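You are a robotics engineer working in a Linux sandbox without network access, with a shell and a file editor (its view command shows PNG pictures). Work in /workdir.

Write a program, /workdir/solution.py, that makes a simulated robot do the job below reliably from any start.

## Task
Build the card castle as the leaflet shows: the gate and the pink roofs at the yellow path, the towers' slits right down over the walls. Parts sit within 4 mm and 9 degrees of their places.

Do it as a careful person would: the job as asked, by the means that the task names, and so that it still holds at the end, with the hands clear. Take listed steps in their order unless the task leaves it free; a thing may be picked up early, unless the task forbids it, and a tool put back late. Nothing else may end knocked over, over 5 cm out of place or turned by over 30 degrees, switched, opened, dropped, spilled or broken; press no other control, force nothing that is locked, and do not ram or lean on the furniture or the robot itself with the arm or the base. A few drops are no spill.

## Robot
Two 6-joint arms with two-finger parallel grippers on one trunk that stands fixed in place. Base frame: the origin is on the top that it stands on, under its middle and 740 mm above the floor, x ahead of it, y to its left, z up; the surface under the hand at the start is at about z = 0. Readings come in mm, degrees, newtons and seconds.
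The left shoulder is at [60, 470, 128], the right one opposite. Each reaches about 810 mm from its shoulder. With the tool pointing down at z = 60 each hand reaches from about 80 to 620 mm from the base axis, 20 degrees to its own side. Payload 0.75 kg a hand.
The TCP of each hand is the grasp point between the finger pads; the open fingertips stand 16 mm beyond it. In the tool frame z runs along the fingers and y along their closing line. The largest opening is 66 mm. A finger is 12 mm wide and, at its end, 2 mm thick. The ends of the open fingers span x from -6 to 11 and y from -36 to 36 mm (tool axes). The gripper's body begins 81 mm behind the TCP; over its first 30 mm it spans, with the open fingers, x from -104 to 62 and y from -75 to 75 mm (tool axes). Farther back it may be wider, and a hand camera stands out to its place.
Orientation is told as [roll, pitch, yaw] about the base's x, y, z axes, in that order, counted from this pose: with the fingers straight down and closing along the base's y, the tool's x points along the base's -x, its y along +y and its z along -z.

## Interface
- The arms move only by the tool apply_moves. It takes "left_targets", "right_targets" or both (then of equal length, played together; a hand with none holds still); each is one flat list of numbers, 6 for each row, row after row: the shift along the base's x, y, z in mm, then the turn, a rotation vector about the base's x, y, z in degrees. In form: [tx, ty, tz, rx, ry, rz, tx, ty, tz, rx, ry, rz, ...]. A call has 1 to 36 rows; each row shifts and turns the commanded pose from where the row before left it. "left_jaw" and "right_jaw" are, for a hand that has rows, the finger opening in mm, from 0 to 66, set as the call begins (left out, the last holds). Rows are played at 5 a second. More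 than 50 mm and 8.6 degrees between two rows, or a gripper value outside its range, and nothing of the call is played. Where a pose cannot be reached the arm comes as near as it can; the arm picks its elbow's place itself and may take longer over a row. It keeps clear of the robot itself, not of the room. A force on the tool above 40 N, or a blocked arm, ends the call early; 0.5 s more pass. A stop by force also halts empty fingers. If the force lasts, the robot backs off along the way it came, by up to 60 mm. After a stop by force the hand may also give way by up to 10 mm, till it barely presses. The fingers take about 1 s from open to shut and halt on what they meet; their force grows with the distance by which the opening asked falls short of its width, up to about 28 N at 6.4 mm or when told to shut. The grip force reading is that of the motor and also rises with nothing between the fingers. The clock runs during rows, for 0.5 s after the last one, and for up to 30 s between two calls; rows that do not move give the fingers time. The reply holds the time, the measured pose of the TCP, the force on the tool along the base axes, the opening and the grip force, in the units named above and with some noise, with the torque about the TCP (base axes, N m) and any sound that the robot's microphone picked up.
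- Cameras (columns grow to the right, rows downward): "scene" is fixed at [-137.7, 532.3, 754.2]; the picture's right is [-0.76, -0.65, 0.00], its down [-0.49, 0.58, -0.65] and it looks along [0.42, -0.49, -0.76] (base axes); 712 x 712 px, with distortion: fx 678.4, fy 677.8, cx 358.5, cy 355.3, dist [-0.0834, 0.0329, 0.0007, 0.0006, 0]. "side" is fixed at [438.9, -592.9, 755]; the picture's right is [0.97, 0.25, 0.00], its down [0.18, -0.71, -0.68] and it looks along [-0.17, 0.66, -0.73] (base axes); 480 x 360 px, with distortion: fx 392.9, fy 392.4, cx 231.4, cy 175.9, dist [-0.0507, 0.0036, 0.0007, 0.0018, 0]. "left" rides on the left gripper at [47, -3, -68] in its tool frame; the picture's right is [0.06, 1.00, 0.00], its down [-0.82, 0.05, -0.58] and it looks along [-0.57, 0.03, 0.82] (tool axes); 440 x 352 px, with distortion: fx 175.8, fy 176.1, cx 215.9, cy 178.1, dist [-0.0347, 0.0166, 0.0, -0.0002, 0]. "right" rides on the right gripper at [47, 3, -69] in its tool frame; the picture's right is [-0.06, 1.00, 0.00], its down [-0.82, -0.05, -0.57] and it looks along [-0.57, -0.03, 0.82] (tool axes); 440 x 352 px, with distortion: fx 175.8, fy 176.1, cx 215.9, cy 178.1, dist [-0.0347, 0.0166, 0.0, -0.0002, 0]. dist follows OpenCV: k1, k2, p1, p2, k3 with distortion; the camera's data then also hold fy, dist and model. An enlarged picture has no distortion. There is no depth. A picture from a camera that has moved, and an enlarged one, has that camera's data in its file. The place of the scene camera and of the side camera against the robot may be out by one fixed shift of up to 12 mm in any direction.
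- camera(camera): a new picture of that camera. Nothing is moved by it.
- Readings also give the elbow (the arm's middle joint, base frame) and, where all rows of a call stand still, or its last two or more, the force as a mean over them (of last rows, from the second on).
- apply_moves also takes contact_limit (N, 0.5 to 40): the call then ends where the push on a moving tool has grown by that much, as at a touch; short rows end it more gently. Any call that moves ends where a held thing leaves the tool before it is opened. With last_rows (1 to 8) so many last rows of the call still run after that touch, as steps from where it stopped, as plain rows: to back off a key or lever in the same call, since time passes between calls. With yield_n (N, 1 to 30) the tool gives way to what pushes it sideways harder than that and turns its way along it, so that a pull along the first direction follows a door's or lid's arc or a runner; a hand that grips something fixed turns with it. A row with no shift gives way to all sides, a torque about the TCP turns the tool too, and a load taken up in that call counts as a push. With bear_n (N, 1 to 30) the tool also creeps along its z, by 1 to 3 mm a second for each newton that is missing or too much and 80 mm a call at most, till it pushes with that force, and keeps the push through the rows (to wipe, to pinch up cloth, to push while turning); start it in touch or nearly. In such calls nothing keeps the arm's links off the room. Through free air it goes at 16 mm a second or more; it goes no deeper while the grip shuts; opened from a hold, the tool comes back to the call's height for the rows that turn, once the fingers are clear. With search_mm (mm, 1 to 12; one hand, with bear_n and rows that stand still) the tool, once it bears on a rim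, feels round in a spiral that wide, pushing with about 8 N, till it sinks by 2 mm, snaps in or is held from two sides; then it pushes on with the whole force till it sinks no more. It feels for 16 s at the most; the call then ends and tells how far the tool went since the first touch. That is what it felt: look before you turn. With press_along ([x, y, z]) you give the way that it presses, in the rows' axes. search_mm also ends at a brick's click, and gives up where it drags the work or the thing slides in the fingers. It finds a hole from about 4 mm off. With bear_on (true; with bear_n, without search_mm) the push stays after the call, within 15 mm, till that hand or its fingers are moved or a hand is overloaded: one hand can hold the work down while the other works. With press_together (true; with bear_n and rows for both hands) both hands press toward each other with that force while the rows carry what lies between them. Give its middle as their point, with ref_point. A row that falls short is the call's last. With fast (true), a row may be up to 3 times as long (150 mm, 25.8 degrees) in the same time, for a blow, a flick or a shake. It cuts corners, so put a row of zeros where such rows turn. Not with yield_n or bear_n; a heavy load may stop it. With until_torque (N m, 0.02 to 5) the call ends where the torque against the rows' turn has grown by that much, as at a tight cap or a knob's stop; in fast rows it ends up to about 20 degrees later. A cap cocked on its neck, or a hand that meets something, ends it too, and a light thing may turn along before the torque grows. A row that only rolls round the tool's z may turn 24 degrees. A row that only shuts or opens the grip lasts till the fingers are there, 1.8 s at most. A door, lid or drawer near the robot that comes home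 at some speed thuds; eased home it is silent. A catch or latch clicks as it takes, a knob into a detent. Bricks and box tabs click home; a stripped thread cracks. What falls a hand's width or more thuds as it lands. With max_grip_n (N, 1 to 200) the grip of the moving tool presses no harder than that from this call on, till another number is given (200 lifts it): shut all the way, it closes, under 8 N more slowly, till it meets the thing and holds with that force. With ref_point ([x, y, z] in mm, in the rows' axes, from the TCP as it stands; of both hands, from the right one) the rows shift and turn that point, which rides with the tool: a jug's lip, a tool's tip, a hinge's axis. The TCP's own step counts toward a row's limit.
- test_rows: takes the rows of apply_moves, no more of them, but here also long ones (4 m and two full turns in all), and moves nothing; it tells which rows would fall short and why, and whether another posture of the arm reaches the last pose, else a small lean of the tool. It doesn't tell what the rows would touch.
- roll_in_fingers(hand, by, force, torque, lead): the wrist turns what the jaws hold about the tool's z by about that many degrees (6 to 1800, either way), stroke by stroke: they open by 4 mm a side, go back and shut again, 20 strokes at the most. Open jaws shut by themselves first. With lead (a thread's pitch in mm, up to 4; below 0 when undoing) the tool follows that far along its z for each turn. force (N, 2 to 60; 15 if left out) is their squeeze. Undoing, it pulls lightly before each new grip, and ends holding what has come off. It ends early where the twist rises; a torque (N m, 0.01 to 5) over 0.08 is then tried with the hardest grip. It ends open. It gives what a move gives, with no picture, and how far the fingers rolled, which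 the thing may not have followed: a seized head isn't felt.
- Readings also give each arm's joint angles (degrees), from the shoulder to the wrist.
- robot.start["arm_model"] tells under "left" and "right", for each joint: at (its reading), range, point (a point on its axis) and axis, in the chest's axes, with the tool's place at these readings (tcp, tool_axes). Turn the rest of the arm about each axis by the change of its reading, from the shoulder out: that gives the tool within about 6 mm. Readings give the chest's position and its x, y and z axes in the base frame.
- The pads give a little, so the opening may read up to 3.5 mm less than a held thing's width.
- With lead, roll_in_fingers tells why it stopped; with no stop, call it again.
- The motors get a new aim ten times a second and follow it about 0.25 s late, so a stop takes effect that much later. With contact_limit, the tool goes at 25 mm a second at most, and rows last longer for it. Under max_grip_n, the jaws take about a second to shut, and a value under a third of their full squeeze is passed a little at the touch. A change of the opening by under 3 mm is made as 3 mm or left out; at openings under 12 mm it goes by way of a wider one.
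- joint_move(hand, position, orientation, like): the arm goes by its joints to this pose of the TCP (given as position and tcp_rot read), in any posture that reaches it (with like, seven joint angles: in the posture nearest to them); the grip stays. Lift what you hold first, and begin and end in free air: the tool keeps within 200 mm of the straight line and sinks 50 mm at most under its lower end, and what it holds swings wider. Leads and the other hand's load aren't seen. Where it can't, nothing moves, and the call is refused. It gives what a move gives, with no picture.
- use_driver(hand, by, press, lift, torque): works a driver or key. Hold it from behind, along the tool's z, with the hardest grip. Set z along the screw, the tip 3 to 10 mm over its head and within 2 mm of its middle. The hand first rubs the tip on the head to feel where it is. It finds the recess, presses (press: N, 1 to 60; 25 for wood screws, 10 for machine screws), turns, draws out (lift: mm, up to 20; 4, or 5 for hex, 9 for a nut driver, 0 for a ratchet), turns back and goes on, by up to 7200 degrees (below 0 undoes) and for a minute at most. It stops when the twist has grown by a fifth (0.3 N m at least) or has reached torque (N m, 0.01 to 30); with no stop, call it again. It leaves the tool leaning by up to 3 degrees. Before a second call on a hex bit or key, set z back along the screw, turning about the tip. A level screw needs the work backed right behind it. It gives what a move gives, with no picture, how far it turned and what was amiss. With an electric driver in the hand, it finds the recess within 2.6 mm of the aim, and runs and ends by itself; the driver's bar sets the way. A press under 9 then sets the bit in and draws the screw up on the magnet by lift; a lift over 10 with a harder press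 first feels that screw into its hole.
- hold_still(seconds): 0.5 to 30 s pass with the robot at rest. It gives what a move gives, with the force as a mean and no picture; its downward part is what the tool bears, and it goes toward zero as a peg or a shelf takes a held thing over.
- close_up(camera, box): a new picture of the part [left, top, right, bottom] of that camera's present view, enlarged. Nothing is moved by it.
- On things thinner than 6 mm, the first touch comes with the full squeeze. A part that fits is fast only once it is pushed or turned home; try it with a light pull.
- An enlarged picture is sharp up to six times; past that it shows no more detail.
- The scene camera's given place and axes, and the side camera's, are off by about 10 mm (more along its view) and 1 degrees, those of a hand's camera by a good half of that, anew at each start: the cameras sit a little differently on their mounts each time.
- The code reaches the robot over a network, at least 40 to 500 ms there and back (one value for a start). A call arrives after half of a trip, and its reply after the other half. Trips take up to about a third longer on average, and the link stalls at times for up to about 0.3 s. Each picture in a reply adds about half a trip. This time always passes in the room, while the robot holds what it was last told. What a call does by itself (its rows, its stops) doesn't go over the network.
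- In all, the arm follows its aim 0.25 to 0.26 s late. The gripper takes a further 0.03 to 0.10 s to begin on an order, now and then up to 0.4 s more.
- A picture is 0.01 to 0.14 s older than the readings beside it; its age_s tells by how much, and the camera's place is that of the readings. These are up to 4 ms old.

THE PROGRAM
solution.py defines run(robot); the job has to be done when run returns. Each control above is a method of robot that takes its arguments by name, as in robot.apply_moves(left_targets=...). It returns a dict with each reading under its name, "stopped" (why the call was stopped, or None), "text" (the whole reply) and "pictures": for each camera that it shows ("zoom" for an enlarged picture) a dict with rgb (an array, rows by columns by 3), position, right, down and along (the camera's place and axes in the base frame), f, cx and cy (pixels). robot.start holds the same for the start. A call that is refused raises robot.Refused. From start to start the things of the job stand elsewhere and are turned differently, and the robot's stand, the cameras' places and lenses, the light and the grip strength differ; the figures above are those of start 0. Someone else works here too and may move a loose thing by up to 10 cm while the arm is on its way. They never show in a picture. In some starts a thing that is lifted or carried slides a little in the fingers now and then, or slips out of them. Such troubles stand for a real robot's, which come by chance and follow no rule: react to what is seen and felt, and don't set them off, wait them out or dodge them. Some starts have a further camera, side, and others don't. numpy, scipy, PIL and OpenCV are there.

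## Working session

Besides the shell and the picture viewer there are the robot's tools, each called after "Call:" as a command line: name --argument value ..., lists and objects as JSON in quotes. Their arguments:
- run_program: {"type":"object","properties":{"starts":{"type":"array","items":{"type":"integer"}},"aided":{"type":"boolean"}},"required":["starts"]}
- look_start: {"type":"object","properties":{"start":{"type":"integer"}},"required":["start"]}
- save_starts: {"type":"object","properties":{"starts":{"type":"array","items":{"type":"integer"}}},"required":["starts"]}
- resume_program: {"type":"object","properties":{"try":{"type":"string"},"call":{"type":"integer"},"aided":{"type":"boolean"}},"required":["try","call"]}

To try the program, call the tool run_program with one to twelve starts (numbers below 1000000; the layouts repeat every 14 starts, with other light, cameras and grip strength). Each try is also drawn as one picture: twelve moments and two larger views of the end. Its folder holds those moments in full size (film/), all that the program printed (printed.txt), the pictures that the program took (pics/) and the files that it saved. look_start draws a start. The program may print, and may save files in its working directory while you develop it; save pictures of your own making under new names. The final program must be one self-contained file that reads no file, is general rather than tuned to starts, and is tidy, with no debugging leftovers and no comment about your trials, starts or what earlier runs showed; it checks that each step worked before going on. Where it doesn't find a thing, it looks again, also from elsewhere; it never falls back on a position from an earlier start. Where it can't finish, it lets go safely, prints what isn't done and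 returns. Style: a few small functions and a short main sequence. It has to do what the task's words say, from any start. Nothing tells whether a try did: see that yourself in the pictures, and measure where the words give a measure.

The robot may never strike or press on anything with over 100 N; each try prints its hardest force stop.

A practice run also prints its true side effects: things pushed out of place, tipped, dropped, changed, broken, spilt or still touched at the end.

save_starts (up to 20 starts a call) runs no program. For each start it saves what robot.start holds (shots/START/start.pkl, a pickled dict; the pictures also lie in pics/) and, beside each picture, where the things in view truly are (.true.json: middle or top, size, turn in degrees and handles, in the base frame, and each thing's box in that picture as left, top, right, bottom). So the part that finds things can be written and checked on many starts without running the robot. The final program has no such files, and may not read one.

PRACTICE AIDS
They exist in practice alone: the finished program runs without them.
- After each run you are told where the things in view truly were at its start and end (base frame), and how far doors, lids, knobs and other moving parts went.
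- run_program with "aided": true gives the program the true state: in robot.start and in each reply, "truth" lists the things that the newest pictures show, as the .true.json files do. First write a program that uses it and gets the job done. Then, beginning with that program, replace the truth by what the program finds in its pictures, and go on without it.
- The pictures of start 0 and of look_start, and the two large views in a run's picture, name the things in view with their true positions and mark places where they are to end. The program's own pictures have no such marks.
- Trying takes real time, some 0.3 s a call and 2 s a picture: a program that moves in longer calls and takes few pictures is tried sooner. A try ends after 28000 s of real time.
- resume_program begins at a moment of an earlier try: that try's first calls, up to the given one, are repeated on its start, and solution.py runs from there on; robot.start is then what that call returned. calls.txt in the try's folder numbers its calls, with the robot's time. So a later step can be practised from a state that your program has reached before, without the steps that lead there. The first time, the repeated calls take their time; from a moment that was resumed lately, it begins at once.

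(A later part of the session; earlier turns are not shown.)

```bash
cd /workdir; cat src/f_plan.py
```

```text
# ---------------------------------------------------------------- parts, grasps and free ways

class Kind:
    """A kind of part: its shape, how it is held and put in, and the tilts at which it can be left on the table."""

    def __init__(self, name, number, solids, paints, top, width, gape, turns, rests, pinches, lookalikes):
        self.name, self.number, self.solids, self.paints, self.top = name, number, solids, paints, top
        self.cloud, self.coarse = skin(solids), skin(solids, 12)
        self.hull = np.unique(ConvexHull(np.concatenate([s.corners for s in solids])).equations.round(4), axis=0)
        self.width, self.gape, self.rests, self.lookalikes = width, gape, rests, np.array(lookalikes)
        self.way_in, self.entry = (LONG_WAY, WALL_TOP) if name == "tower" else (SHORT_WAY, 8.2)
        self.alike = np.array([frame(turn * Z) for turn in turns])
        leans = (0, 4.4, -4.4, 8.8, -8.8) if name == "wall" else (0,)  # a slot leaves a wall that much play
        self.leans = np.array([frame(lean * X, 4.5 * Z) @ frame(at=-4.5 * Z) for lean in leans])
        self.grasps, self.costs, self.grazing = (np.array(column) for column in zip(*pinches))


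def pinches(point, depth, turns, leans, cost=0.0, grazing=False):
    """Grasps at a point of a part, with their costs: best is a lean that shows the part to the hand camera."""
    return [(pointing(point, turn, lean) @ frame(at=[-3.5, 0, -depth]),
             cost + min(abs(lean + 22) / 22, 2.5) ** 2 + 4 * (lean > 5), grazing) for turn in turns for lean in leans]


def merlon_pinches():
    """Grasps across two merlons. In the grazing ones, for a fallen wall, the fingertips end at its far face."""
    grasps = []
    for x, turn in itertools.product((0, -22, 22), (90, 270)):
        for lean in range(-45, 46, 5):
            point = x, 0, WALL_SHOULDER + 1.3 + 1.5 * abs(np.tan(np.radians(lean)))
            grasps += pinches(point, 16, [turn], [lean], 1.5 * (x != 0))
        for lean in [*range(-90, -30, 5), *range(35, 91, 5)]:
            cos, sin = np.cos(np.radians(lean)), abs(np.sin(np.radians(lean)))
            far = np.sign(lean * (turn - 180))
            point = x, far * (1.5 - 5 * cos), WALL_SHOULDER + 1.5 + sin * (3 / max(cos, 0.3) - 5)
            grasps += pinches(point, 16, [turn], [lean], 4 + 1.5 * (x != 0), True)
    return grasps


# The way in: heights above the seat, each with the share of the supports' offset that the part follows there.
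# So a tower takes the tops of leaning walls into its slits and then sets them upright.
SHORT_WAY = [(height, 1) for height in (20, 16, 12, 8, 5, 2, 0)]
LONG_WAY = [*((height, 1) for height in (72, 67, 62, 58, 54, 51)), (48, 0.9), (44, 0.7), (40, 0.45), (35, 0.2),
            *((height, 0) for height in (27, 18, 10, 6, 3, 0))]
ALL_ROUND = range(0, 360, 10)
SIDEWAYS = [side * lean for side in (-1, 1) for lean in (75, 90, 105, 120, 135)]
WALL = Kind("wall", 4, wall_model(), ("lilac", "pale"), WALL_TOP, 33, 39, (0, 180), (-90, 90), merlon_pinches(),
            [frame(at=by * X) @ flip for flip in (frame(180 * X, WALL_TOP * Z), np.eye(4)) for by in (0, -11, 11, -22, 22)]
            + [frame(at=[along, 0, up]) for along in (0, -11, 11) for up in (-9, 9)])
TOWER = Kind("tower", 4, tower_model(), ("white", "hole", "purple"), TOWER_TOP, 44, 62, (0,), (0, 90),
             pinches((0, 0, 80), 12, ALL_ROUND, range(-60, 61, 5))
             + [pinch for z in (65, 47, 30, 15) for pinch in pinches((0, 0, z), 12, ALL_ROUND, SIDEWAYS, (65 - z) / 8)],
             [frame(at=by * Z) for by in (-12, 12)])
BLUE, PINK = (Kind(paint + " roof", 2, roof_model(paint), (paint,), ROOF_TOP, 52, 66, ALL_ROUND,
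                   (0, 0, 12, 24, 120), pinches((0, 0, 13), 12, ALL_ROUND, [*range(-70, 71, 5), *SIDEWAYS]),
                   [frame(spin(2, turn) @ spin(0, tilt), 26 * Z) @ frame(at=-26 * Z)
                    for tilt in (120, 80, 40) for turn in range(0, 360, 60)])
              for paint in ("blue", "pink"))
KINDS = BLUE, PINK, WALL, TOWER
TUBE = TOWER.solids[:5]  # a tower without its slits and windows

# Where the parts belong on the base: four slots, four corners and the corners' tops, each from the path round.
PLACES = [frame(90 * k * Z) @ frame(at=at) for at in ([0, -PITCH, FLOOR], [-PITCH, -PITCH, FLOOR],
          [-PITCH, -PITCH, FLOOR + TOWER_TOP - ROOF_PLUG]) for k in range(4)]
STEPS = {"gate": [0], "wall": [1, 2, 3], "tower": [4, 5, 6, 7], "blue roof": [10, 11], "pink roof": [8, 9]}


class Part:
    """A piece of the kit, and the place in the castle that it has been built into, if any."""

    def __init__(self, kind, pose):
        self.kind, self.pose, self.gate, self.place = kind, pose, False, None
        self.suspect = False  # whether trouble may have moved it
        self.moves = 0  # how often it has been put aside
        self.darkness, self.sure = 0.0, True  # where a tower's side has looked dark; whether that settles its turn

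    @property
    def name(self):
        return "gate" if self.gate else self.kind.name

    @property
    def middle(self):
        return apply(self.pose, self.kind.top / 2 * Z)

    @property
    def tilt(self):
        return angle(self.pose[:3, 2], Z)

    @property
    def racked(self):
        return self.kind is WALL and self.place is None and self.tilt < 12 and self.pose[2, 3] < FLOOR


class Table:
    """All that is known to stand on the table."""

    BASE_CLOUD, LEAFLET_CLOUD = skin(BASE, 4), skin(LEAFLET, 8)
    ROBOT_CLOUD = skin([Solid("black", rings((56, 0), (56, 70)), traced=False),
                        Solid("black", np.r_[rings((42, 70)), rings((60, 450)) - 90 * X], traced=False)]
                       + [Solid("black", rings((r, 0), (r, z)) + shoulder(side) * [1, 1, 0], traced=False)
                          for side in (-1, 1) for r, z in ((105, 22), (100, 180))], 8)

    def __init__(self):
        self.base, self.leaflet, self.spots, self.parts = None, None, None, []
        self.mishaps, self.refused = [], []  # poses of a hand at which something went wrong, or that it can't reach
        self.rng = np.random.default_rng(0)

    def loose(self):
        return [part for part in self.parts if part.place is None]

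    def built(self):
        return [part for part in self.parts if part.place is not None]

    def move_base(self, pose):
        for part in self.built():
            part.pose = pose @ inv(self.base) @ part.pose
        self.base = pose

    def work_left(self):
        """The leaflet's steps that aren't finished, each with its places that are still empty."""
        steps = [(name, [place for place in places if place not in [part.place for part in self.parts]])
                 for name, places in STEPS.items()]
        return [(name, places) for name, places in steps if places]

    def seats(self, kind, place):
        return self.base @ PLACES[place] @ kind.alike

    def is_seated(self, part, place):
        gaps = np.array([gap(seat, part.pose) for seat in self.seats(part.kind, place)])
        turn = np.linalg.norm(gaps[:, 3:], axis=1).min()
        return np.linalg.norm(gaps[0, :3]) < 3.3 and turn < (11 if part.kind is WALL else 7.5)

    def is_on_base(self, part):
        return np.abs(apply(inv(self.base) @ part.pose, part.kind.cloud)[:, :2]).max(1).min() < 95

    def of_kind(self, kind):
        return [part for part in self.parts if part.kind is kind]

    def supports(self, place):
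        """The built parts that the part for this place has to fit onto."""
        under = () if place < 4 else (place - 4, (place - 1) % 4) if place < 8 else (place - 4,)
        return [part for part in self.parts if part.place in under]

    def is_covered(self, part):
        return any(part in self.supports(other.place) for other in self.built())

    def obstacles(self, *ignored):
        clouds = [apply(part.pose, part.kind.cloud) for part in self.parts if part not in ignored]
        clouds += [apply(pose, cloud) for pose, cloud in ((self.base, self.BASE_CLOUD), (np.eye(4), self.ROBOT_CLOUD),
                                                          (self.leaflet, self.LEAFLET_CLOUD)) if pose is not None]
        return cKDTree(np.concatenate(clouds), balanced_tree=False)

    def scenery(self, but=None, base=True):
        """What can hide a part or lie behind it in a picture."""
        racks = [(RACK, frame(heading(part.pose[:, 0]) * Z, [*part.pose[:2, 3], BOARD]))
                 for part in self.parts if part.racked and not self.is_on_base(part)]
        parts = [(part.kind.solids, part.pose) for part in self.parts if part is not but]
        return parts + racks + [(BASE, self.base)] * base


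def clearance(obstacles, poses, balls):
    """For each pose, the least room between the balls and the obstacles or the table top."""
    centres = balls[:, :3] @ np.swapaxes(poses[:, :3, :3], 1, 2) + poses[:, None, :3, 3]
    near = obstacles.query(centres, eps=0.1, distance_upper_bound=70)[0]
    return (np.minimum(near, centres[..., 2] - 2) - balls[:, 3]).min(1)


def raised(poses, heights):
    """The poses at each of these heights above themselves."""
    return np.array([frame(at=height * Z) @ poses for height in heights])


def strain(arm, poses, rise):
    """A cost for working at these poses and up to rise mm above them; infinite where the arm can't."""
    leeway = arm.leeway(raised(poses, (0, rise))).min(0)
    stretch = np.clip(75 - joint_angles(arm.side, poses)[..., 2], 0, None)
    return np.where(leeway > 0.5, np.interp(leeway, [0, 4, 8, 14], [5, 1.6, 0.6, 0]) + (stretch / 30) ** 2, np.inf)


def misgiving(table, pose):
    """A cost for a hand's pose that is much like one at which something went wrong, or one that the arm refused."""
    if any(np.linalg.norm(gap(pose, other)) < 8 for other in table.refused):
        return np.inf
    return sum(3 * np.exp(-np.square(gap(pose, other) / [40, 40, 120, 20, 20, 20]).sum())
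               for other in table.mishaps + 2 * table.refused)


def crowding(obstacles, poses, balls, grazing=False):
    """Costs for the hand's nearness to other things at these poses and on the way down to them."""
    way = raised(poses, (0, 20, 45, 70)).reshape(-1, 4, 4)
    room = clearance(obstacles, way, balls[balls[:, 2] < 5] if grazing else balls).reshape(4, -1).min(0)
    return np.where(room < 1, np.inf, np.clip(8 - room, 0, None) / 3)


def seating_costs(table, arm, part):
    """For each grasp, how awkward it is to put a part in at the easiest of the places that are left for it."""
    kind, obstacles = part.kind, table.obstacles(part)
    seats = np.concatenate([table.seats(kind, place)[:2] for place in dict(table.work_left())[part.name]])
    poses = seats[:, None] @ kind.grasps
    costs = strain(arm, poses, kind.entry + 20)
    costs[np.isfinite(costs)] += crowding(obstacles, poses[np.isfinite(costs)], hand_balls(kind.gape))
    if len(kind.alike) > 2:  # it may go in turned any way
        leans = kind.grasps[:, 2, [0, 2]].round(3) @ [1, 1e3]
        return np.array([costs[:, leans == lean].min() for lean in leans])
    return costs.min(0)


def pick_costs(arm, kind, poses):
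    """For each grasp, how awkward it is to take a part that is at this pose, or at each of several."""
    picks = poses[..., None, :, :] @ kind.grasps
    costs = kind.costs + strain(arm, picks, 60) + (np.degrees(np.arcsin(picks[..., 2, 1])) / 10) ** 2
    return np.where(picks[..., 2, 2] < -0.4, costs, np.inf)


def move_costs(arm, part, goals):
    """For each grasp and goal, how awkward it is to take the part there."""
    kind, costs = part.kind, pick_costs(arm, part.kind, part.pose)
    usable, table = np.isfinite(costs), np.full((len(costs), len(goals)), np.inf)
    table[usable] = costs[usable, None] + strain(arm, goals @ kind.grasps[usable, None], kind.entry + 20)
    return table


class Move:
    """A plan for one arm to take a part with a grasp to a goal, which may be a place in the castle."""

    def __init__(self, cost, arm, part, number, goal):
        self.cost, self.arm, self.part, self.goal, self.place = cost, arm, part, goal, None
        self.grasp, self.grazing = part.kind.grasps[number], part.kind.grazing[number]


def plan_move(table, arms, part, goals, extra=0.0):
    """The least awkward way to take the part to one of the goals without touching anything else, or None."""
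    kind, obstacles, balls, known = part.kind, table.obstacles(part), hand_balls(part.kind.gape), {}

    def crowded(pose, number):
        tool = pose @ kind.grasps[number]
        key = (tool.round(2) + 0.0).tobytes()
        if key not in known:
            known[key] = crowding(obstacles, tool, balls, kind.grazing[number])[0] + misgiving(table, tool)
        return known[key]

    costs = np.concatenate([move_costs(arm, part, goals) + extra for arm in arms])
    best = Move(np.inf, None, part, 0, None)
    for row in np.argsort(costs.min(1)):
        if costs[row].min() >= best.cost - 0.3:
            break
        side, number = divmod(row, len(kind.grasps))
        with_pick = costs[row] + crowded(part.pose, number)
        for column in np.argsort(with_pick)[:40]:
            if with_pick[column] >= best.cost - 0.1:
                break
            cost = with_pick[column] + crowded(goals[column], number)
            if cost < best.cost:
                best = Move(cost, arms[side], part, number, goals[column])
    return best if best.arm else None


def easiest_goal(table, arm, goals, extra):
    """The number of the goal to which the arm can best take the part as it sits in the fingers, or None."""
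    poses, obstacles, balls = goals @ inv(arm.held), table.obstacles(arm.part), hand_balls(arm.part.kind.gape - 4)
    costs = (strain(arm, poses, arm.part.kind.entry + 20) + crowding(obstacles, poses, balls, arm.part.kind is WALL)
             + [np.linalg.norm(gap(arm.pose, pose)[3:]) / 200 + misgiving(table, pose) for pose in poses] + extra)
    return costs.argmin() if np.isfinite(costs).any() else None


def easiest_seat(table, arm, planned):
    """A place for the held part, best the planned one, and its seat on the base; at need a wall goes in leaning."""
    kind = arm.part.kind
    choices = [(place, PLACES[place] @ turn @ lean, 6 * (place != planned) + angle(lean[:3, 2], Z))
               for place in dict(table.work_left())[arm.part.name] for turn in kind.alike for lean in kind.leans]
    places, seats, extra = zip(*choices)
    best = easiest_goal(table, arm, table.base @ np.array(seats), np.array(extra))
    if best is None:
        raise Trouble(f"the {arm.part.name} sits badly in the fingers")
    return places[best], seats[best]


def resting_poses(table, arms, part, count=400):
    """Poses in which a part can be left out of the way, and how awkward it is to build it in from each."""
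    kind, rng = part.kind, table.rng
    obstacles = table.obstacles(part)
    room = obstacles.query(table.spots + [[20 * Z], [70 * Z]])[0].min(0)
    chosen = rng.choice(np.flatnonzero(room >= min(70 if kind is WALL else 48, np.percentile(room, 80))), count)
    tilts, roll = rng.choice(kind.rests, count), 90 - heading(part.pose[2])  # that roll keeps the same side up
    rolls = rng.normal(roll, 8, count) * (kind is not WALL)
    turned = spin(2, rng.uniform(0, 360, count)) @ spin(0, tilts) @ spin(2, rolls)
    poses = np.array([frame(R, spot - R[:, 2] * [1, 1, 0] * kind.top / 2 - (kind.coarse @ R[2]).min() * Z)
                      for R, spot in zip(turned, table.spots[chosen])])
    upending = np.where(kind.grasps[:, 2, 2] < -0.55, 6, np.inf)  # the grasps by which it can be stood up
    onward = [(pick_costs(arm, kind, poses) + np.minimum(seating_costs(table, arm, part), upending)).min(1)
              for arm in arms]
    balls = np.insert(kind.coarse, 3, 0, axis=1)
    spare = np.min([clearance(obstacles, lifted, balls) for lifted in raised(poses, (20, 50, 80))], axis=0)
    costs = np.minimum(np.min(onward, axis=0), 20) + np.abs(tilts) / 8 + np.clip(85 - room[chosen], 0, None) / 10
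    return poses, np.where(spare > 14, costs, np.inf)


def plan_aside(table, arms, part):
    return plan_move(table, arms, part, *resting_poses(table, arms, part)) if part.moves < 5 else None


def plan_building(table, arms, parts, places):
    """The easiest move in the best pairing of parts and places, or None."""
    moves = {(part, place): plan_move(table, arms, part, table.seats(part.kind, place))
             for part in parts for place in places}
    costs = {pair: move.cost if move else 30 for pair, move in moves.items()}
    pairings = [list(zip(parts, order)) for order in itertools.permutations(places, len(parts))]
    pairing = min(pairings, key=lambda pairs: sum(costs[pair] for pair in pairs))
    part, place = min(pairing, key=costs.get)
    log("costs", [(part.middle.round()[:2], [round(costs[part, p], 1) for p in places]) for part in parts])
    if costs[part, place] < 30:
        moves[part, place].place = place
        return moves[part, place]


def possible_moves(table, arms):
    """Plans for the next move, from the most to the least wanted; None for each that can't be made."""
    name, places = table.work_left()[0]
    parts = [part for part in table.loose() if part.name == name]
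    ready = [part for part in parts if part.sure or part.moves > 1]
    for part in filter(table.is_on_base, table.loose()):
        if part in ready:
            yield plan_building(table, arms, [part], places)
        yield plan_aside(table, arms, part)
    if ready:
        yield plan_building(table, arms, ready, places)
    for part in parts:
        if not part.racked:
            yield plan_aside(table, arms, part)
    for part, other in sorted(itertools.product(parts, table.loose()),
                              key=lambda pair: np.linalg.norm(pair[0].middle - pair[1].middle)):
        near = 0 < np.linalg.norm(part.middle - other.middle) < 150
        if near and other.kind is not WALL and other.moves < 2:
            yield plan_aside(table, arms, other)


def plan_route(arm, goal, obstacles, balls):
    """Joint angles that lead up, across and down to the goal; the shortest such way with room to spare."""
    hub = joint_angles(arm.side, arm.stance(270, 250, 290, -90, 0))
    heights = np.arange(0, 221, 20)
    legs = []
    for end in (arm.pose, goal):
        poses = raised(end, heights)
        room, leeway = clearance(obstacles, poses, balls), arm.leeway(poses)
        fine = (room > min(room[0], 4) - 2) & (leeway > min(leeway[0], 0) - 0.2)
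        legs.append(joint_angles(arm.side, poses[:np.r_[fine, False].argmin()]))
    best = -np.inf, None
    for via in ([], [hub]):
        for up, down in sorted(itertools.product(*(range(0, len(leg), 2) for leg in legs)), key=sum):
            corners = [legs[0][up], *via, legs[1][down]]
            if via:
                corners[1] = np.r_[hub[:5], (corners[0][5] + corners[2][5]) / 2]
            across = np.concatenate([np.linspace(a, b, int(np.abs(a - b).max() / 3) + 2)
                                     for a, b in zip(corners, corners[1:])])
            room = clearance(obstacles, tool_pose(arm.side, across), balls).min()
            if room > best[0]:
                best = room, [*legs[0][1:up + 1], *corners, corners[-1], *legs[1][:down][::-1]]
            if room > 18:
                return best[1]
    return best[1] if best[0] > 3 else None
```

```bash
cd /workdir; cat src/f_see.py
```

```text
# ---------------------------------------------------------------- finding everything on the table

class Votes:
    """For points in the room over the table, how well all pictures agree that a kind of part is there."""

    CELL, LOW, SHAPE = 6.0, np.array([-138.0, -498, -6]), np.array([108, 167, 31])

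    def __init__(self, views, known):
        cells = (grid(*map(np.arange, self.SHAPE)) * self.CELL + self.LOW).astype(np.float32)
        channels = [kind.paints for kind in KINDS] + [("table",), ("wood",)]
        sums = np.zeros((len(cells), len(channels) + 2), np.float32)
        for view in (view for view in views if not view.close):
            like = {paint: likeness(view.colour, paint) for paint in PAINTS}
            *layers, ground, solid = (np.max([like[paint] for paint in paints], axis=0) for paints in
                                      channels + [("table", "wood", "green"), ("white", "lilac", "hole")])
            layers += [cv2.erode(ground * (1 - solid), np.ones((2, 2))), np.ones_like(ground)]
            ahead = np.flatnonzero(unit(cells - np.float32(view.eye)) @ np.float32(view.pose[:3, 2]) > 0.5)
            column, row = np.clip(view.project(cells[ahead]).round().astype(int), 0, view.size - 1).T
            telling = view.arm.clear.copy()
            for part in known:
                corners = apply(part.pose, part.kind.coarse)
                if ((corners - view.eye) @ view.pose[:3, 2]).min() > 20:
                    cv2.fillConvexPoly(telling, cv2.convexHull(view.project(corners).round().astype(np.int32)), 0)
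            sums[ahead] += (np.dstack(layers) * telling[..., None])[row, column]
        *shares, empty = (sums[:, :-1] / (sums[:, -1:] + 1)).T.reshape(-1, *self.SHAPE)
        self.shares = {kind: share * np.exp(-6 * empty) for kind, share in zip(KINDS, shares)}
        unseen = 0.5 / (sums[:, -1] + 1).reshape(self.SHAPE)
        self.grounds = {level: (share + unseen)[..., level] for level, share in ((1, shares[-2]), (2, shares[-1]))}
        self.cells = cells.reshape(*self.SHAPE, 3)

    def flat_spots(self):
        """Points with bare table or board all round them."""
        disc = cv2.getStructuringElement(cv2.MORPH_ELLIPSE, (11, 11))
        return np.concatenate([self.cells[:, :, level][cv2.erode(share, disc, borderValue=0) > 0.4]
                               for level, share in self.grounds.items()])

    def at(self, kind, points):
        index = np.moveaxis((points - self.LOW) / self.CELL, -1, 0)
        return map_coordinates(self.shares[kind], index, order=1, mode="nearest")

    def erase(self, kind, pose, margin):
        """Take back the votes in and round a part."""
        near = np.linalg.norm(self.cells - pose[:3, 3], axis=-1) < 120
        self.shares[kind][near] *= outside(kind.hull, apply(inv(pose), self.cells[near])) > margin

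    def scattered(self, kind, upright, rng, count=6000):
        """Random poses, standing or fallen, whose middles lie where the votes stand out."""
        share, (x, _, z) = self.shares[kind].astype(float), np.moveaxis(self.cells, -1, 0)
        salience = np.clip(gaussian_filter(share, 1.2) - gaussian_filter(share, 5), 1e-6, None) ** 2
        salience *= np.abs(z - 7 - kind.top / 2) < 7 if upright else np.interp(z, [-6, 0, 45, 60, 120], [0, 1, 1, 0.1, 0])
        salience *= np.abs(x - 175) < 250
        tilts = rng.choice([0] if upright else [20, 45, 70, 90, 90, 90, 90, 120], count)
        poses = np.tile(np.eye(4), (count, 1, 1))
        poses[:, :3, :3] = spin(2, rng.uniform(0, 360, count)) @ spin(0, tilts) @ spin(2, rng.normal(0, 10, count))
        poses[:, :3, 3] = rng.choice(self.cells.reshape(-1, 3), count, p=salience.ravel() / salience.sum())
        poses[:, 2, 3] = BOARD + 1 + kind.top / 2 if upright else poses[:, 2, 3]
        return poses @ frame(at=-kind.top / 2 * Z)

    def search(self, kind, probes, poses, freedom, rng):
        """By random steps from some poses, the one at which a shape stands out best."""
        inner, outer, outward = probes
        middle = inner.mean(0)
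        for size in np.geomspace(1, 0.15, 12):
            within, without = (poses[:, None, :3, 3] + points @ np.swapaxes(poses[:, :3, :3], 1, 2)
                               for points in (inner, outer))
            beside = np.clip(1.1 - np.abs(poses[:, 2, :3] @ outward.T - 0.15) / 0.7, 0.001, 1)  # votes blur up and down
            merits = ((self.at(kind, within) * (within[..., 2] > -2)).mean(1)
                      - (self.at(kind, without) * beside).sum(1) / beside.sum(1))
            order = np.argsort(-merits)[:400]
            middles = within[order].mean(1)
            betters = np.triu(np.linalg.norm(middles[:, None] - middles, axis=2) < 40).sum(0)
            best = poses[order[betters < 4][:20]]
            poses = np.tile(best, (16, 1, 1))
            steps = rng.normal(0, size, (len(poses), 6)) * freedom * (np.arange(len(poses)) >= len(best))[:, None]
            poses[:, :3, 3] += poses[:, :3, :3] @ middle + steps[:, :3]
            poses[:, :3, :3] = Rotation.from_rotvec(steps[:, 3:], degrees=True).as_matrix() @ poses[:, :3, :3]
            poses[:, :3, 3] -= poses[:, :3, :3] @ middle
        return best[0]


def probes_of(kind, rng, count=65):
    """Points just inside a part, points a little way outside it, and the outward direction at those."""
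    points = rng.uniform(kind.cloud.min(0) - 12, kind.cloud.max(0) + 12, (8000, 3))
    inner, outer = (np.concatenate([some[np.abs(outside(kind.hull, some) - height) < 3.3][:count]
                                    for some in (points, points[::-1] * [1, kind is not WALL, 1])]) for height in (-3, 7))
    return inner, outer, kind.hull[(outer @ kind.hull[:, :3].T + kind.hull[:, 3]).argmax(1), :3]


def views_of(views, point, count=6):
    """The views that show a point largest."""
    def shows(view):
        pixels = view.project(point + 25 * np.r_[np.eye(3), -np.eye(3)])
        clear = view.holds(pixels) if view.close else view.sample(pixels, view.arm.clear)
        return (point - view.eye) @ view.pose[:3, 2] > 0 and clear.mean() > 0.8

    return sorted(filter(shows, views), key=lambda view: np.linalg.norm(point - view.eye) / view.focal[0])[:count]


def find_leaflet(views, votes, rng):
    """The pose of the leaflet, as a thing to keep clear of: a white slope with green in its pictures."""
    inner = grid([16, 30], np.arange(-200, 201, 20), [12])
    outer = np.r_[grid([-8], np.arange(-200, 201, 20), [12]), grid(np.arange(16, 40, 4), [-226, 226], [12, 18])]
    best = 3, None
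    for ahead in (0, 180):
        poses = np.array([frame((ahead + turn) * Z) @ frame(at=[far, aside, 0]) for turn, far, aside in
                          grid(np.arange(-28, 29, 4), np.arange(50, 480, 10), np.arange(-200, 201, 25))])
        pose = votes.search(TOWER, (inner, outer, 0 * outer), poses, [5, 15, 0, 0, 0, 2], rng)
        near, green = views_of(views, pose[:3, 3], 12), 0
        for view in near:
            pixels = view.project(apply(pose, Table.LEAFLET_CLOUD))
            green += (likeness(view.sample(pixels), "green") > 0.5) @ view.sample(pixels, view.arm.clear) / len(near)
        if green > best[0]:
            best = green, fit_model(near, LEAFLET, pose, [6, 10, 1, 0.5, 0.5, 2], reaches=(10, 6, 4)).pose
    return best[1]


def resting_spots(table, arms, spots):
    """Of some bare spots, those in easy reach that are surely on the table, but not in the walls' rack."""
    things = table.obstacles().data
    things = things[things[:, 2] < 20, :2]
    spots = spots[((spots[:, :2] > things.min(0) + 40) & (spots[:, :2] < things.max(0) - 40)).all(1)]
    for wall in table.of_kind(WALL):
        spots = spots[(np.abs(apply(inv(wall.pose), spots)[:, :2]) > [70, 45]).any(1)]
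    hands = np.array([frame(TOOL_DOWN, spot + 40 * Z) for spot in spots])
    return spots[np.max([arm.leeway(hands) for arm in arms], axis=0) > 2]


def find_slits(table, views, tower):
    """Turn the tower's pose about its axis, or end over end, till slits and windows lie where it has looked dark."""
    turns, heights = np.meshgrid(np.arange(0, 360, 3), np.arange(5.5, 90, 4), indexing="ij")
    outward, scenery = spin(2, turns)[..., 0], table.scenery(but=tower)
    marks = (((np.abs(wrap(turns)) < 4) | (np.abs(turns - 90) < 4)) & (heights < SLIT_TOP)
             | (np.abs(turns - 225) < 13) & (np.abs(np.abs(heights - 55) - 17) < 8))
    fresh = np.zeros(turns.shape)
    for view in views:
        pose = fit_model([view], TUBE, tower.pose, [2, 2, 2, 1, 1, 1], scenery, (4, 3)).pose
        points = apply(pose, TOWER_RADIUS * outward + heights[..., None] * Z)
        rays, pixels = unit(points - view.eye), view.project(points)
        first = cast_rays([(TUBE, pose), *scenery, *view.hand], view.eye, rays.reshape(-1, 3))[0].reshape(turns.shape)
        facing = -(unit(rays @ pose[:3, :3] * [1, 1, 0.6]) * outward).sum(-1)
        seen = (first == 0) & view.holds(pixels) & (facing > 0.3)
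        light = view.sample(pixels)[..., 0] * seen
        dark = np.ma.array(np.sort(light, axis=1)[:, -4:-3] - light, mask=~seen)
        dark = np.clip((dark - np.ma.median(dark, axis=0)).filled(0), 0, 0.6)
        dark = np.max([0.8 * np.roll(dark, 1, 0), dark, 0.8 * np.roll(dark, -1, 0)], axis=0)
        weight = seen * (seen.sum(1, keepdims=True) > 11) * np.minimum(facing / 0.3 - 1, 1)
        fresh += (dark - 0.2) * weight * (1 if view.close else 0.5)
    both = np.array([tower.darkness + 0 * fresh, fresh])
    choices = {(step, way): np.roll(both, -step - (way < 0), 1)[:, ::way, ::way]
               for step in range(len(turns)) for way in (1, -1)}
    scores = {key: maps[:, marks].sum() for key, maps in choices.items()}
    step, way = max(scores, key=scores.get)
    rival = max(score for (s, w), score in scores.items() if w != way or abs(wrap(3 * (s - step))) > 20)
    tower.sure, (old, fresh) = scores[step, way] > rival + 6, choices[step, way]
    fine = max(range(-8, 9), key=lambda k: np.roll(np.maximum(fresh, 0) + 0.15 * old, -k, 0)[marks].sum())
    log("slits", scores[step, way], rival, step, way, fine)
    tower.darkness = old + np.roll(fresh, -fine, 0)
    over = np.eye(4) if way > 0 else frame(180 * X, TOWER_TOP * Z)
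    tower.pose = tower.pose @ frame(3 * step * Z) @ over @ frame(3 * fine * Z)


def search_fit(table, views, solids, part, doubt):
    """Fit a part from its rough pose and, till that is convincing, from poses in which it would look much the same."""
    def merit(fit):
        return fit.merit() * (0.5 if overlaps(table, Part(part.kind, fit.pose), part) else 1)

    scenery, changes = table.scenery(but=part), part.kind.lookalikes
    reaches = (16, 8, 4) if views and views[0].close else (10, 6, 4)
    best = fit_model(views, solids, part.pose, doubt, scenery, reaches)
    for change in changes if best.share > 0.2 and (best.share < 0.75 or part.kind is WALL) else []:
        if doubt[3] > 3 or change[2, 3] == 0:
            best = max(best, fit_model(views, solids, best.pose @ change, doubt, scenery, reaches[1:]), key=merit)
    for change in changes[table.rng.choice(len(changes), 20)]:
        if doubt[3] > 3 and 0.3 < best.share < 0.75:
            start = nudged(best.pose @ change, table.rng.normal(0, doubt / 2))
            best = max(best, fit_model(views, solids, start, doubt, scenery, reaches), key=merit)
    return best


def confirm(table, views, part, doubt):
    """Correct a part's pose from pictures; the fit."""
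    kind, scenery, rough = part.kind, table.scenery(but=part), TUBE if part.kind is TOWER else part.kind.solids
    fit = search_fit(table, views, rough, part, doubt)
    for view in views:
        if view.close:  # it shows more than the arm knows of its own pose
            view.move(fit.pose @ inv(fit_model([view], rough, fit.pose, [2, 2, 2, 0.5, 0.5, 0.5], scenery).pose))
    part.pose = fit.pose
    if fit.share > 0.25 and kind is TOWER:
        find_slits(table, views, part)
    fit = fit_model(views, kind.solids, part.pose, doubt, scenery, (6, 4, 3))
    part.pose = fit.pose
    return fit


def is_same(part, other):
    """Whether two parts of a kind are really one."""
    across = np.abs(apply(inv(part.pose) @ other.pose, other.kind.coarse)[:, 1]).mean()
    apart = np.linalg.norm(part.middle - other.middle)
    return part.kind is other.kind and (apart < 50 and across < 6 if part.kind is WALL else apart < 15)


def overlaps(table, part, but=None):
    """Whether a part would reach into the table top, the base or another part."""
    points, others = apply(part.pose, part.kind.coarse), [other for other in table.parts if other is not but]
    hulls = [(other.kind.hull, other.pose) for other in others] + [(BASE[0].planes, table.base)]
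    return (points[:, 2].min() < -7 or any(is_same(other, part) for other in others)
            or any((outside(hull, apply(inv(pose), points)) < -5).mean() > 0.03 for hull, pose in hulls))


def guesses_for(table, votes, kind):
    """Rough poses, one by one, at which a missing part may be: standing ones first, then those that lie anyhow."""
    share, rng, tried = votes.shares[kind], table.rng, []
    for name, places in table.work_left()[:1]:
        if table.built() and name == kind.name:
            yield from (table.base @ PLACES[place] @ lean for place in places for lean in kind.leans)
    for upright, tries in ((True, 3 + kind.number), (False, 12)):
        votes.shares[kind] = share.copy()
        for _ in range(tries):
            for part in table.parts:
                if kind is WALL and part.racked and part not in tried:
                    tried.append(part)
                    yield from (part.pose @ frame(at=side * RACK_PITCH * Y) for side in (-1, 1))
                if part.kind is kind:
                    votes.erase(kind, part.pose, 15)
            freedom = [6, 6, 0, 0, 0, 10] if upright else [6, 6, 6, 10, 10, 10]
            pose = votes.search(kind, probes_of(kind, rng), votes.scattered(kind, upright, rng), freedom, rng)
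            yield pose
            votes.erase(kind, pose, 0)
    for wall, side, tilt in itertools.product(table.of_kind(WALL) * (kind is WALL), (-1, 1), (15, 25, 38, 55)):
        if wall.tilt < 12:  # leaning against another wall
            yield wall.pose @ frame(side * tilt * X, side * (3 + 60 * np.sin(np.radians(tilt))) * Y)


def find_parts(table, views, votes, enough=0.58, phantoms=()):
    """Add the parts that the table lacks, as far as the pictures show them; those that need a closer look."""
    possible, doubtful = outside(BASE[0].planes, apply(inv(table.base), votes.cells)) > 4, []
    if table.leaflet is not None:
        cells = apply(inv(table.leaflet), votes.cells)
        possible &= (cells[..., 0] < 0.47 * cells[..., 2]) | (np.abs(cells[..., 1]) > 230)
    for kind in KINDS:
        votes.shares[kind] *= possible
        for pose in guesses_for(table, votes, kind) if len(table.of_kind(kind)) < kind.number else []:
            part = Part(kind, pose)
            if any(is_same(other, part) for other in table.parts):
                continue
            doubt = [10, 10, 1, 1.5, 1.5, 15] if kind is WALL and part.tilt < 10 else [10, 10, 10, 15, 15, 15]
            fit = confirm(table, views_of(views, part.middle), part, np.array(doubt))
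            good = (fit.share > (0.48 if part.racked else enough) and fit.count > 60 and not overlaps(table, part)
                    and not any(np.linalg.norm(gap(other.pose, part.pose)) < 7 for other in phantoms))
            log("  found" if good else "  not", kind.name, part.middle.round(), round(part.tilt), 0, fit.share, fit.count)
            if good:
                table.parts.append(part)
                if kind is TOWER or fit.share < (0.6 if part.racked else 0.7) or part.tilt > 30 or table.is_on_base(part):
                    doubtful.append(part)
                if len(table.of_kind(kind)) == kind.number:
                    break
    return doubtful


def door_darkness(table, views, wall):
    """By how much the wall's faces are darker where a gate has its door than to the sides of that."""
    points, lights = apply(wall.pose, grid([-30, -7, 7, 30], [0], [18, 22, 26])), []
    for view in views_of(views, wall.middle, 10):
        scene = [(WALL.solids, wall.pose), *table.scenery(but=wall)]
        number = cast_rays(scene, view.eye, unit(points - view.eye))[0].reshape(4, 3)
        light = view.sample(view.project(points))[:, 0].reshape(4, 3)
        if abs(unit(wall.middle - view.eye) @ wall.pose[:3, 1]) > 0.15:
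            lights += list(([1, -1, -1, 1] @ light / 2)[np.isin(number, (0, 1)).all(0)])
    return np.median(lights) if lights else 0.0
```

```bash
cd /workdir; cat src/g_act.py
```

```text
# ---------------------------------------------------------------- moving about and looking closely

PARKED = 325, 280, 280, -122, -27  # a stance: x, y, z, turn and lean


def bulk(arm):
    """Balls that cover the hand and what it holds."""
    held = [np.insert(apply(arm.held, arm.part.kind.coarse), 3, 3.0, axis=1)] if arm.part else []
    return np.concatenate([hand_balls(arm.opening), *held])


def travel(table, arm, goal, **options):
    """Move the hand, with the part that it holds, to the goal by a free way."""
    route = plan_route(arm, goal, table.obstacles(arm.part), bulk(arm))
    if route is None:
        raise Trouble("there is no free way")
    arm.follow(route, **options)


def park(table, arms, but=None):
    """Take the open hands out of the way, to where their cameras see the castle from two corners."""
    for arm in sorted(arms, key=lambda arm: arm.pose[1, 3] * arm.side):
        goal = arm.stance(*PARKED)
        if arm is not but and np.linalg.norm(gap(arm.pose, goal)[:3]) > 30:
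            travel(table, arm, goal, jaw=66)


def refit(table, views, part, doubt, guesses=None, reaches=(14, 8, 4, 3), enough=0.5):
    """Correct a part's pose from pictures, trying guesses till a fit is convincing; whether it was seen."""
    scenery, fit = table.scenery(but=part), Fit(part.pose)
    for guess in [part.pose] if guesses is None else guesses:
        fit = max(fit, fit_model(views, part.kind.solids, guess, doubt, scenery, reaches), key=Fit.merit)
        if fit.share > 0.82:
            break
    log("refit", part.name, gap(part.pose, fit.pose), fit.share, [int(fit.count)], *[shot(view, part.kind.solids, fit.pose, scenery) for view in views])
    seen = fit.share > enough and fit.count > 30
    if seen:
        part.pose = fit.pose
    return seen


def refit_built(table, views, part):
    """Correct the pose of a part in the castle, where a wall may lean either way; whether it was seen."""
    guesses = table.base @ PLACES[part.place] @ part.kind.leans[:1 if table.is_covered(part) else None]
    return refit(table, views, part, [1, 1, 1, 1.5, 1.5, 1.5], guesses, (5, 3), enough=0.35)


def refit_base(table, view, doubt=(3, 3, 1.5, 0.3, 0.3, 1)):
    """Correct the poses of the base and of all that is built on it; whether it was seen."""
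    fit = fit_model([view], BASE, table.base, doubt, table.scenery(base=False), (10, 5, 3))
    log("base", gap(table.base, fit.pose), fit.share, fit.count, shot(view, BASE, fit.pose, table.scenery(base=False)))
    seen = fit.share > 0.5 and fit.count > 40
    if seen:
        table.move_base(fit.pose)
    return seen


def refit_castle(table, view, place):
    """Correct the castle's pose by the base or, at a roof's place, by the tower under it; whether that was seen."""
    if place < 8:
        return refit_base(table, view)
    tower, = table.supports(place)
    known = tower.pose
    seen = refit(table, [view], tower, [3, 3, 2, 0.3, 0.3, 1], reaches=(12, 6, 3))
    change, tower.pose = tower.pose @ inv(known), known
    table.move_base(change @ table.base)
    return seen


def align(table, view):
    """Correct a picture's pose so that it shows the base where that is known to be; whether it shows it."""
    known = table.base
    seen = refit_base(table, view, (6, 6, 4, 1, 1, 1.5))
    view.move(known @ inv(table.base))
    table.move_base(known)
    return seen


def inspect(table, arms):
    """Look at the castle with both parked hands; whether its uppermost parts sit in their places."""
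    park(table, arms)
    views = [arm.look(apply(table.base, 60 * Z), 300) for arm in arms]
    if not any(refit_base(table, view, (6, 6, 4, 1, 1, 1.5)) for view in views):
        return False
    views, built = [view for view in views if align(table, view)], table.built()
    for part in sorted(built, key=lambda part: -part.place):
        seen = refit_built(table, views, part)
        log("   built", part.name, part.place, gap(PLACES[part.place], inv(table.base) @ part.pose), truth_of(part))
        if not table.is_covered(part) and not (seen and table.is_seated(part, part.place)):
            part.place, part.suspect = None, True
    return table.built() == built


def walk_round(table, arms, point, count=3):
    """Enlarged pictures of a point, taken aslant from sides that lie as far apart as can be."""
    obstacles, balls, views, turns = table.obstacles(), hand_balls(66), [], []
    choices = [(arm, turn, pointing(point, turn, -40) @ frame(at=[-15, 0, -150]))
               for arm in arms for turn in range(0, 360, 15)]
    choices = [(arm, turn, pose) for arm, turn, pose in choices
               if arm.leeway(raised(pose, (0, 60))).min() > 3 and clearance(obstacles, pose[None], balls) > 15]
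    for _ in range(count if choices else 0):
        arm, turn, pose = max(choices, key=lambda choice: min([120] + [abs(wrap(choice[1] - done)) for done in turns])
                              + point[1] * choice[0].side / 10)
        park(table, arms, but=arm)
        travel(table, arm, pose)
        views.append(arm.look(point, 170))
        turns.append(turn)
    return views


def study(table, arms, views, part):
    """Look closely at a part that the pictures leave in doubt, and forget it if it isn't there; whether it is."""
    close = walk_round(table, arms, part.middle)
    for view in close if table.is_on_base(part) else []:
        align(table, view)
    views += close
    part.darkness = part.darkness * (not part.suspect)
    before = part.pose  # dev
    fit = confirm(table, close or views_of(views, part.middle), part, np.array([8, 8, 8, 8, 8, 8]))
    log("study", part.name, part.middle.round(), gap(before, fit.pose), fit.share, *[shot(view, part.kind.solids, fit.pose, table.scenery(but=part)) for view in close])
    part.suspect = False
    if fit.share < 0.45:
        table.parts.remove(part)
    return part in table.parts


# ---------------------------------------------------------------- taking a part and putting it down

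GRIP = 6  # newtons
JOGS = [(0, 0, 0), (0, 0, 0), (0.9, 0.9, 0), (-0.9, -0.9, 0), (0.9, -0.9, 0), (-0.9, 0.9, 0)]


def settle(arm, held, goal, within):
    """Correct the hand's pose till the point that it carries rests at the goal."""
    for _ in range(8):
        miss = gap(arm.pose @ held, goal)
        if np.hypot(*miss[:2]) < within and abs(miss[2]) < 2 * within:
            return
        arm.glide(goal @ inv(held), 3)


def lower(arm, start, goal):
    """Lower the hand in short steps till it is there or is held up; how far it then is above the goal."""
    way, lags = gap(start, goal), [0.0]
    count = int(-way[2] / 3) + 1
    for share in [*np.arange(1, count + 1) / count, 1, 1]:
        aim = nudged(start, way * share)
        arm.glide(aim, 1.5)
        lags.append(-gap(arm.pose, aim)[2])
        if min(lags[-2:]) > 3.5 or arm.load > 12 or gap(arm.pose, goal)[2] > -0.8:
            break
    return -gap(arm.pose, goal)[2]


def spot(table, arm, part):
    """Correct the pose of a part that lies under the hand."""
    doubt = np.array([5, 5, 4, 3, 3, 4])
    guesses = [nudged(part.pose, table.rng.normal(0, doubt * size)) for size in np.linspace(0, 1.6, 30)]
    if not refit(table, [arm.look(part.middle, 140)], part, doubt, guesses):
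        raise Trouble(f"a {part.name} isn't where it was")


def pick(table, move):
    """Take the part and lift it."""
    arm, part, grasp = move.arm, move.part, move.grasp
    travel(table, arm, shifted(part.pose @ grasp, 55 * Z), jaw=part.kind.gape)
    spot(table, arm, part)
    arm.glide(shifted(part.pose @ grasp, 12 * Z), 8)
    settle(arm, inv(grasp), shifted(part.pose, 12 * Z), 1.5)
    spot(table, arm, part)
    settle(arm, inv(grasp), shifted(part.pose, 10 * Z), 1.5)
    if lower(arm, shifted(part.pose @ grasp, 10 * Z), shifted(part.pose @ grasp, -2 * move.grazing * Z)) > 3 + 3 * move.grazing:
        raise Trouble("the fingers met something")
    arm.set_jaw(0, rows=8, max_grip_n=GRIP)
    log("gripped", arm.opening, arm.grip, gap(arm.pose, part.pose @ grasp))
    arm.part, arm.held, part.place = part, inv(arm.pose) @ part.pose, None
    arm.glide(shifted(arm.pose, 18 * Z), 3)
    arm.glide(shifted(arm.pose, 30 * Z), 8)
    check_hold(table, arm)


def watch(arm):
    """An enlarged picture of the held part's lower end and what is round it."""
    view = arm.look(apply(arm.pose @ arm.held, 0.3 * arm.part.kind.top * Z), 150)
    arm.part.pose = arm.pose @ arm.held
    return view


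def is_holding(arm):
    return arm.part is not None and abs(arm.opening - arm.part.kind.width + 1) < 5


def check_hold(table, arm):
    """See how the part sits in the fingers, where it may have swung or slid."""
    if not is_holding(arm):
        raise Trouble(f"the {arm.part.name} isn't in the fingers")
    view, pivot = watch(arm), frame(at=[3.5, 0, 13])
    guesses = [shifted(arm.pose @ pivot @ frame(swing * Y) @ inv(pivot) @ arm.held, slide * Z)
               for swing in sorted(range(-60, 61, 6), key=abs) for slide in (0, 6, -6, 12, -12)]
    if not refit(table, [view], arm.part, [3, 3, 3, 4, 4, 4], guesses):
        raise Trouble(f"the {arm.part.name} has slipped")
    if arm.part.kind is TOWER:
        find_slits(table, [view], arm.part)
        refit(table, [view], arm.part, [3, 3, 3, 4, 4, 4])
    arm.held = inv(arm.pose) @ arm.part.pose


def entry_offset(table, place):
    """The shift and turn (base's axes) that bring a place's part over the tops of the parts that it has to meet."""
    offset = np.zeros(6)
    for part in table.supports(place):
        pose, seat = inv(table.base) @ part.pose, PLACES[part.place]
        if part.kind is WALL:
            top = apply(PLACES[place], WALL_SHOULDER * Z)
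            offset[:3] += seat[:3, 1] * ((pose[:3, 3] - top) @ pose[:3, 1]) * np.sign(pose[:3, 1] @ seat[:3, 1])
        else:
            offset[:3] += apply(pose, TOWER_TOP * Z) - apply(seat, TOWER_TOP * Z)
    return offset


def vantage(table, arm, near, points):
    """A free pose, not far from another one, from which the hand camera sees the points past the held part."""
    steps = table.rng.normal([0, 0, 40, 0, 0, 0], [50, 50, 25, 12, 12, 12], (400, 6))
    poses = np.array([nudged(near, step) for step in steps])
    free = (arm.leeway(poses) > 2) & (clearance(table.obstacles(arm.part), poses, bulk(arm)) > 20)

    def merit(pose):
        lens, hand = arm.sight(pose), [(arm.part.kind.solids, pose @ arm.held), (finger_model(arm.opening), pose)]
        hidden = cast_rays(hand, lens.eye, unit(points - lens.eye))[0] >= 0
        return (lens.holds(lens.project(points), 20) & ~hidden).mean() - np.linalg.norm(gap(near, pose) * [1, 1, 1, 4, 4, 4]) / 500

    return max(poses[free][:100], key=merit, default=near)


def size_up(table, arm, place, hover):
    """From beside a place, correct the poses of the castle and of the parts that the held one has to meet."""
    spot = table.base @ PLACES[place]
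    travel(table, arm, vantage(table, arm, hover, apply(spot, grid([-20, 10, 40], [-20, 10, 40], [0, arm.part.kind.entry]))))
    arm.part.pose = arm.pose @ arm.held
    if not refit_castle(table, arm.look(), place):
        raise Trouble("the castle isn't where it was")
    view = arm.look(apply(spot, [15, 15, 0.6 * arm.part.kind.entry]), 170)
    refit_castle(table, view, place)
    for part in table.supports(place):
        refit_built(table, [view], part)


def sink_to(table, arm, place, aim, height):
    """Bring the held part down to a pose on the base, jogging it where it catches; whether it got there."""
    part, sag, free = arm.part, arm.sag, height > arm.part.kind.entry
    for attempt, jog in enumerate(JOGS):
        goal = table.base @ shifted(aim, jog) @ inv(arm.held)
        if any(jog) and not free:
            arm.sag = sag
            arm.glide(shifted(goal, (arm.pose[2, 3] - goal[2, 3] + 3) * Z), 1.5)
        arm.glide(goal, 1.5 if gap(arm.pose, goal)[2] > -10 else 3)
        view = watch(arm)
        refit_castle(table, view, place)
        seen = refit(table, [view], part, [2, 2, 2, 3, 3, 3], raised(part.pose, (0, 4, 8, -4, 12)))
        miss, slide = gap(part.pose, table.base @ aim), gap(arm.pose @ arm.held, part.pose)
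        log("  insert", height, miss, round(arm.load))
        if not seen or np.hypot(*slide[3:5]) > 7:
            return False
        free = height - max(miss[2], 0) > part.kind.entry
        if free or np.abs(slide).max() > 2:
            arm.held = inv(arm.pose) @ part.pose
        astray = free and height < part.kind.entry + 5 and np.hypot(*miss[:2]) > 1.5
        if (miss[2] > (-2 if height else -1.2) and not astray) or (attempt and miss[2] > -2.5):
            return True
    return False


def insert(table, arm, place, seat):
    """Lower the held part into its seat, looking after each step; whether it went in."""
    offset = entry_offset(table, place)
    log("offset", offset[:3] @ seat[:3, :3])
    return all(sink_to(table, arm, place, shifted(nudged(seat, share * offset), height * Z), height)
               for height, share in arm.part.kind.way_in)


def let_go(arm):
    arm.glide(shifted(arm.pose, 1.5 * Z), 0.45, jaw=arm.part.kind.gape)
    arm.part = None
    arm.glide(shifted(arm.pose, 15 * Z), 3)
    arm.glide(shifted(arm.pose, 35 * Z), 10)


def build_in(table, arm, place):
    """Carry the held part to its place in the castle and put it in."""
    part, kind, unseen = arm.part, arm.part.kind, False
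    for _ in range(6):
        place, seat = easiest_seat(table, arm, place)
        if kind is TOWER or unseen:
            size_up(table, arm, place, shifted(table.base @ seat, (kind.entry + 20) * Z) @ inv(arm.held))
        over = shifted(nudged(seat, entry_offset(table, place)), (kind.entry + 20) * Z)
        travel(table, arm, table.base @ over @ inv(arm.held))
        check_hold(table, arm)
        if np.abs(gap(part.pose, table.base @ over)[3:]).max() > 5:
            continue
        if not (refit_castle(table, arm.look(), place) or kind is TOWER or unseen):
            unseen = True
        elif insert(table, arm, place, seat):
            part.place = place
            return let_go(arm)
        else:
            arm.glide(shifted(arm.pose, (kind.entry + 20 - gap(table.base @ seat, arm.pose @ arm.held)[2]) * Z), 3)
            check_hold(table, arm)
    raise Trouble(f"the {part.name} doesn't go in")


def set_down(table, arm, goal):
    """Leave the held part on the table."""
    travel(table, arm, shifted(goal, 35 * Z) @ inv(arm.held))
    with contextlib.suppress(Trouble):
        check_hold(table, arm)
    start = shifted(goal, 10 * Z) @ inv(arm.held)
    arm.glide(start, 4)
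    lower(arm, start, goal @ inv(arm.held))
    arm.part.pose = goal
    let_go(arm)


def choose_move(table, arms):
    """The most wanted move that an arm can really make."""
    for _ in range(12):
        move = next(filter(None, possible_moves(table, arms)), None)
        if move is None:
            break
        park(table, arms, but=move.arm)
        barred = [pose for pose in (move.part.pose @ move.grasp, move.goal @ move.grasp) if not move.arm.reaches(pose)]
        if not barred:
            return move
        log("barred", [pose[:3, 3].round() for pose in barred])
        table.refused += barred
    raise Trouble(f"no {table.work_left()[0][0]} can be taken")


def make_move(table, arms):
    """Build the next part in, or first move one that is in the way or lies badly."""
    move = choose_move(table, arms)
    log("== move", move.part.name, move.part.middle.round(), move.place, move.goal[:3, 3].round(), move.arm.name, move.cost, np.degrees(np.arctan2(move.grasp[2, 0], -move.grasp[2, 2])), len(REC))
    move.part.suspect = True
    pick(table, move)
    if move.place is None:
        set_down(table, move.arm, move.goal)
        move.part.suspect, move.part.moves = False, move.part.moves + 1
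        if not study(table, arms, [], move.part):
            raise Trouble(f"the {move.part.name} didn't stay where it was put")
    else:
        build_in(table, move.arm, move.place)
        if not inspect(table, arms):
            raise Trouble("not all that is built sits in its place")
    move.part.suspect = False


def free_hand(table, arms, arm):
    """After trouble, put down what the hand still holds, open it and raise it."""
    if is_holding(arm):
        goals, costs = resting_poses(table, arms, arm.part)
        best = easiest_goal(table, arm, goals, costs)
        if best is not None:
            with contextlib.suppress(Trouble):
                set_down(table, arm, goals[best])
    if is_holding(arm):
        height = apply(arm.pose @ arm.held, arm.part.kind.cloud)[:, 2].min()
        lower(arm, arm.pose, shifted(arm.pose, -max(height - 3, 1) * Z))
    arm.set_jaw(min(66, arm.opening + 8), rows=3)
    arm.part = None
    arm.glide(shifted(arm.pose, np.clip(200 - arm.pose[2, 3], 0, 80) * Z), 6)
```

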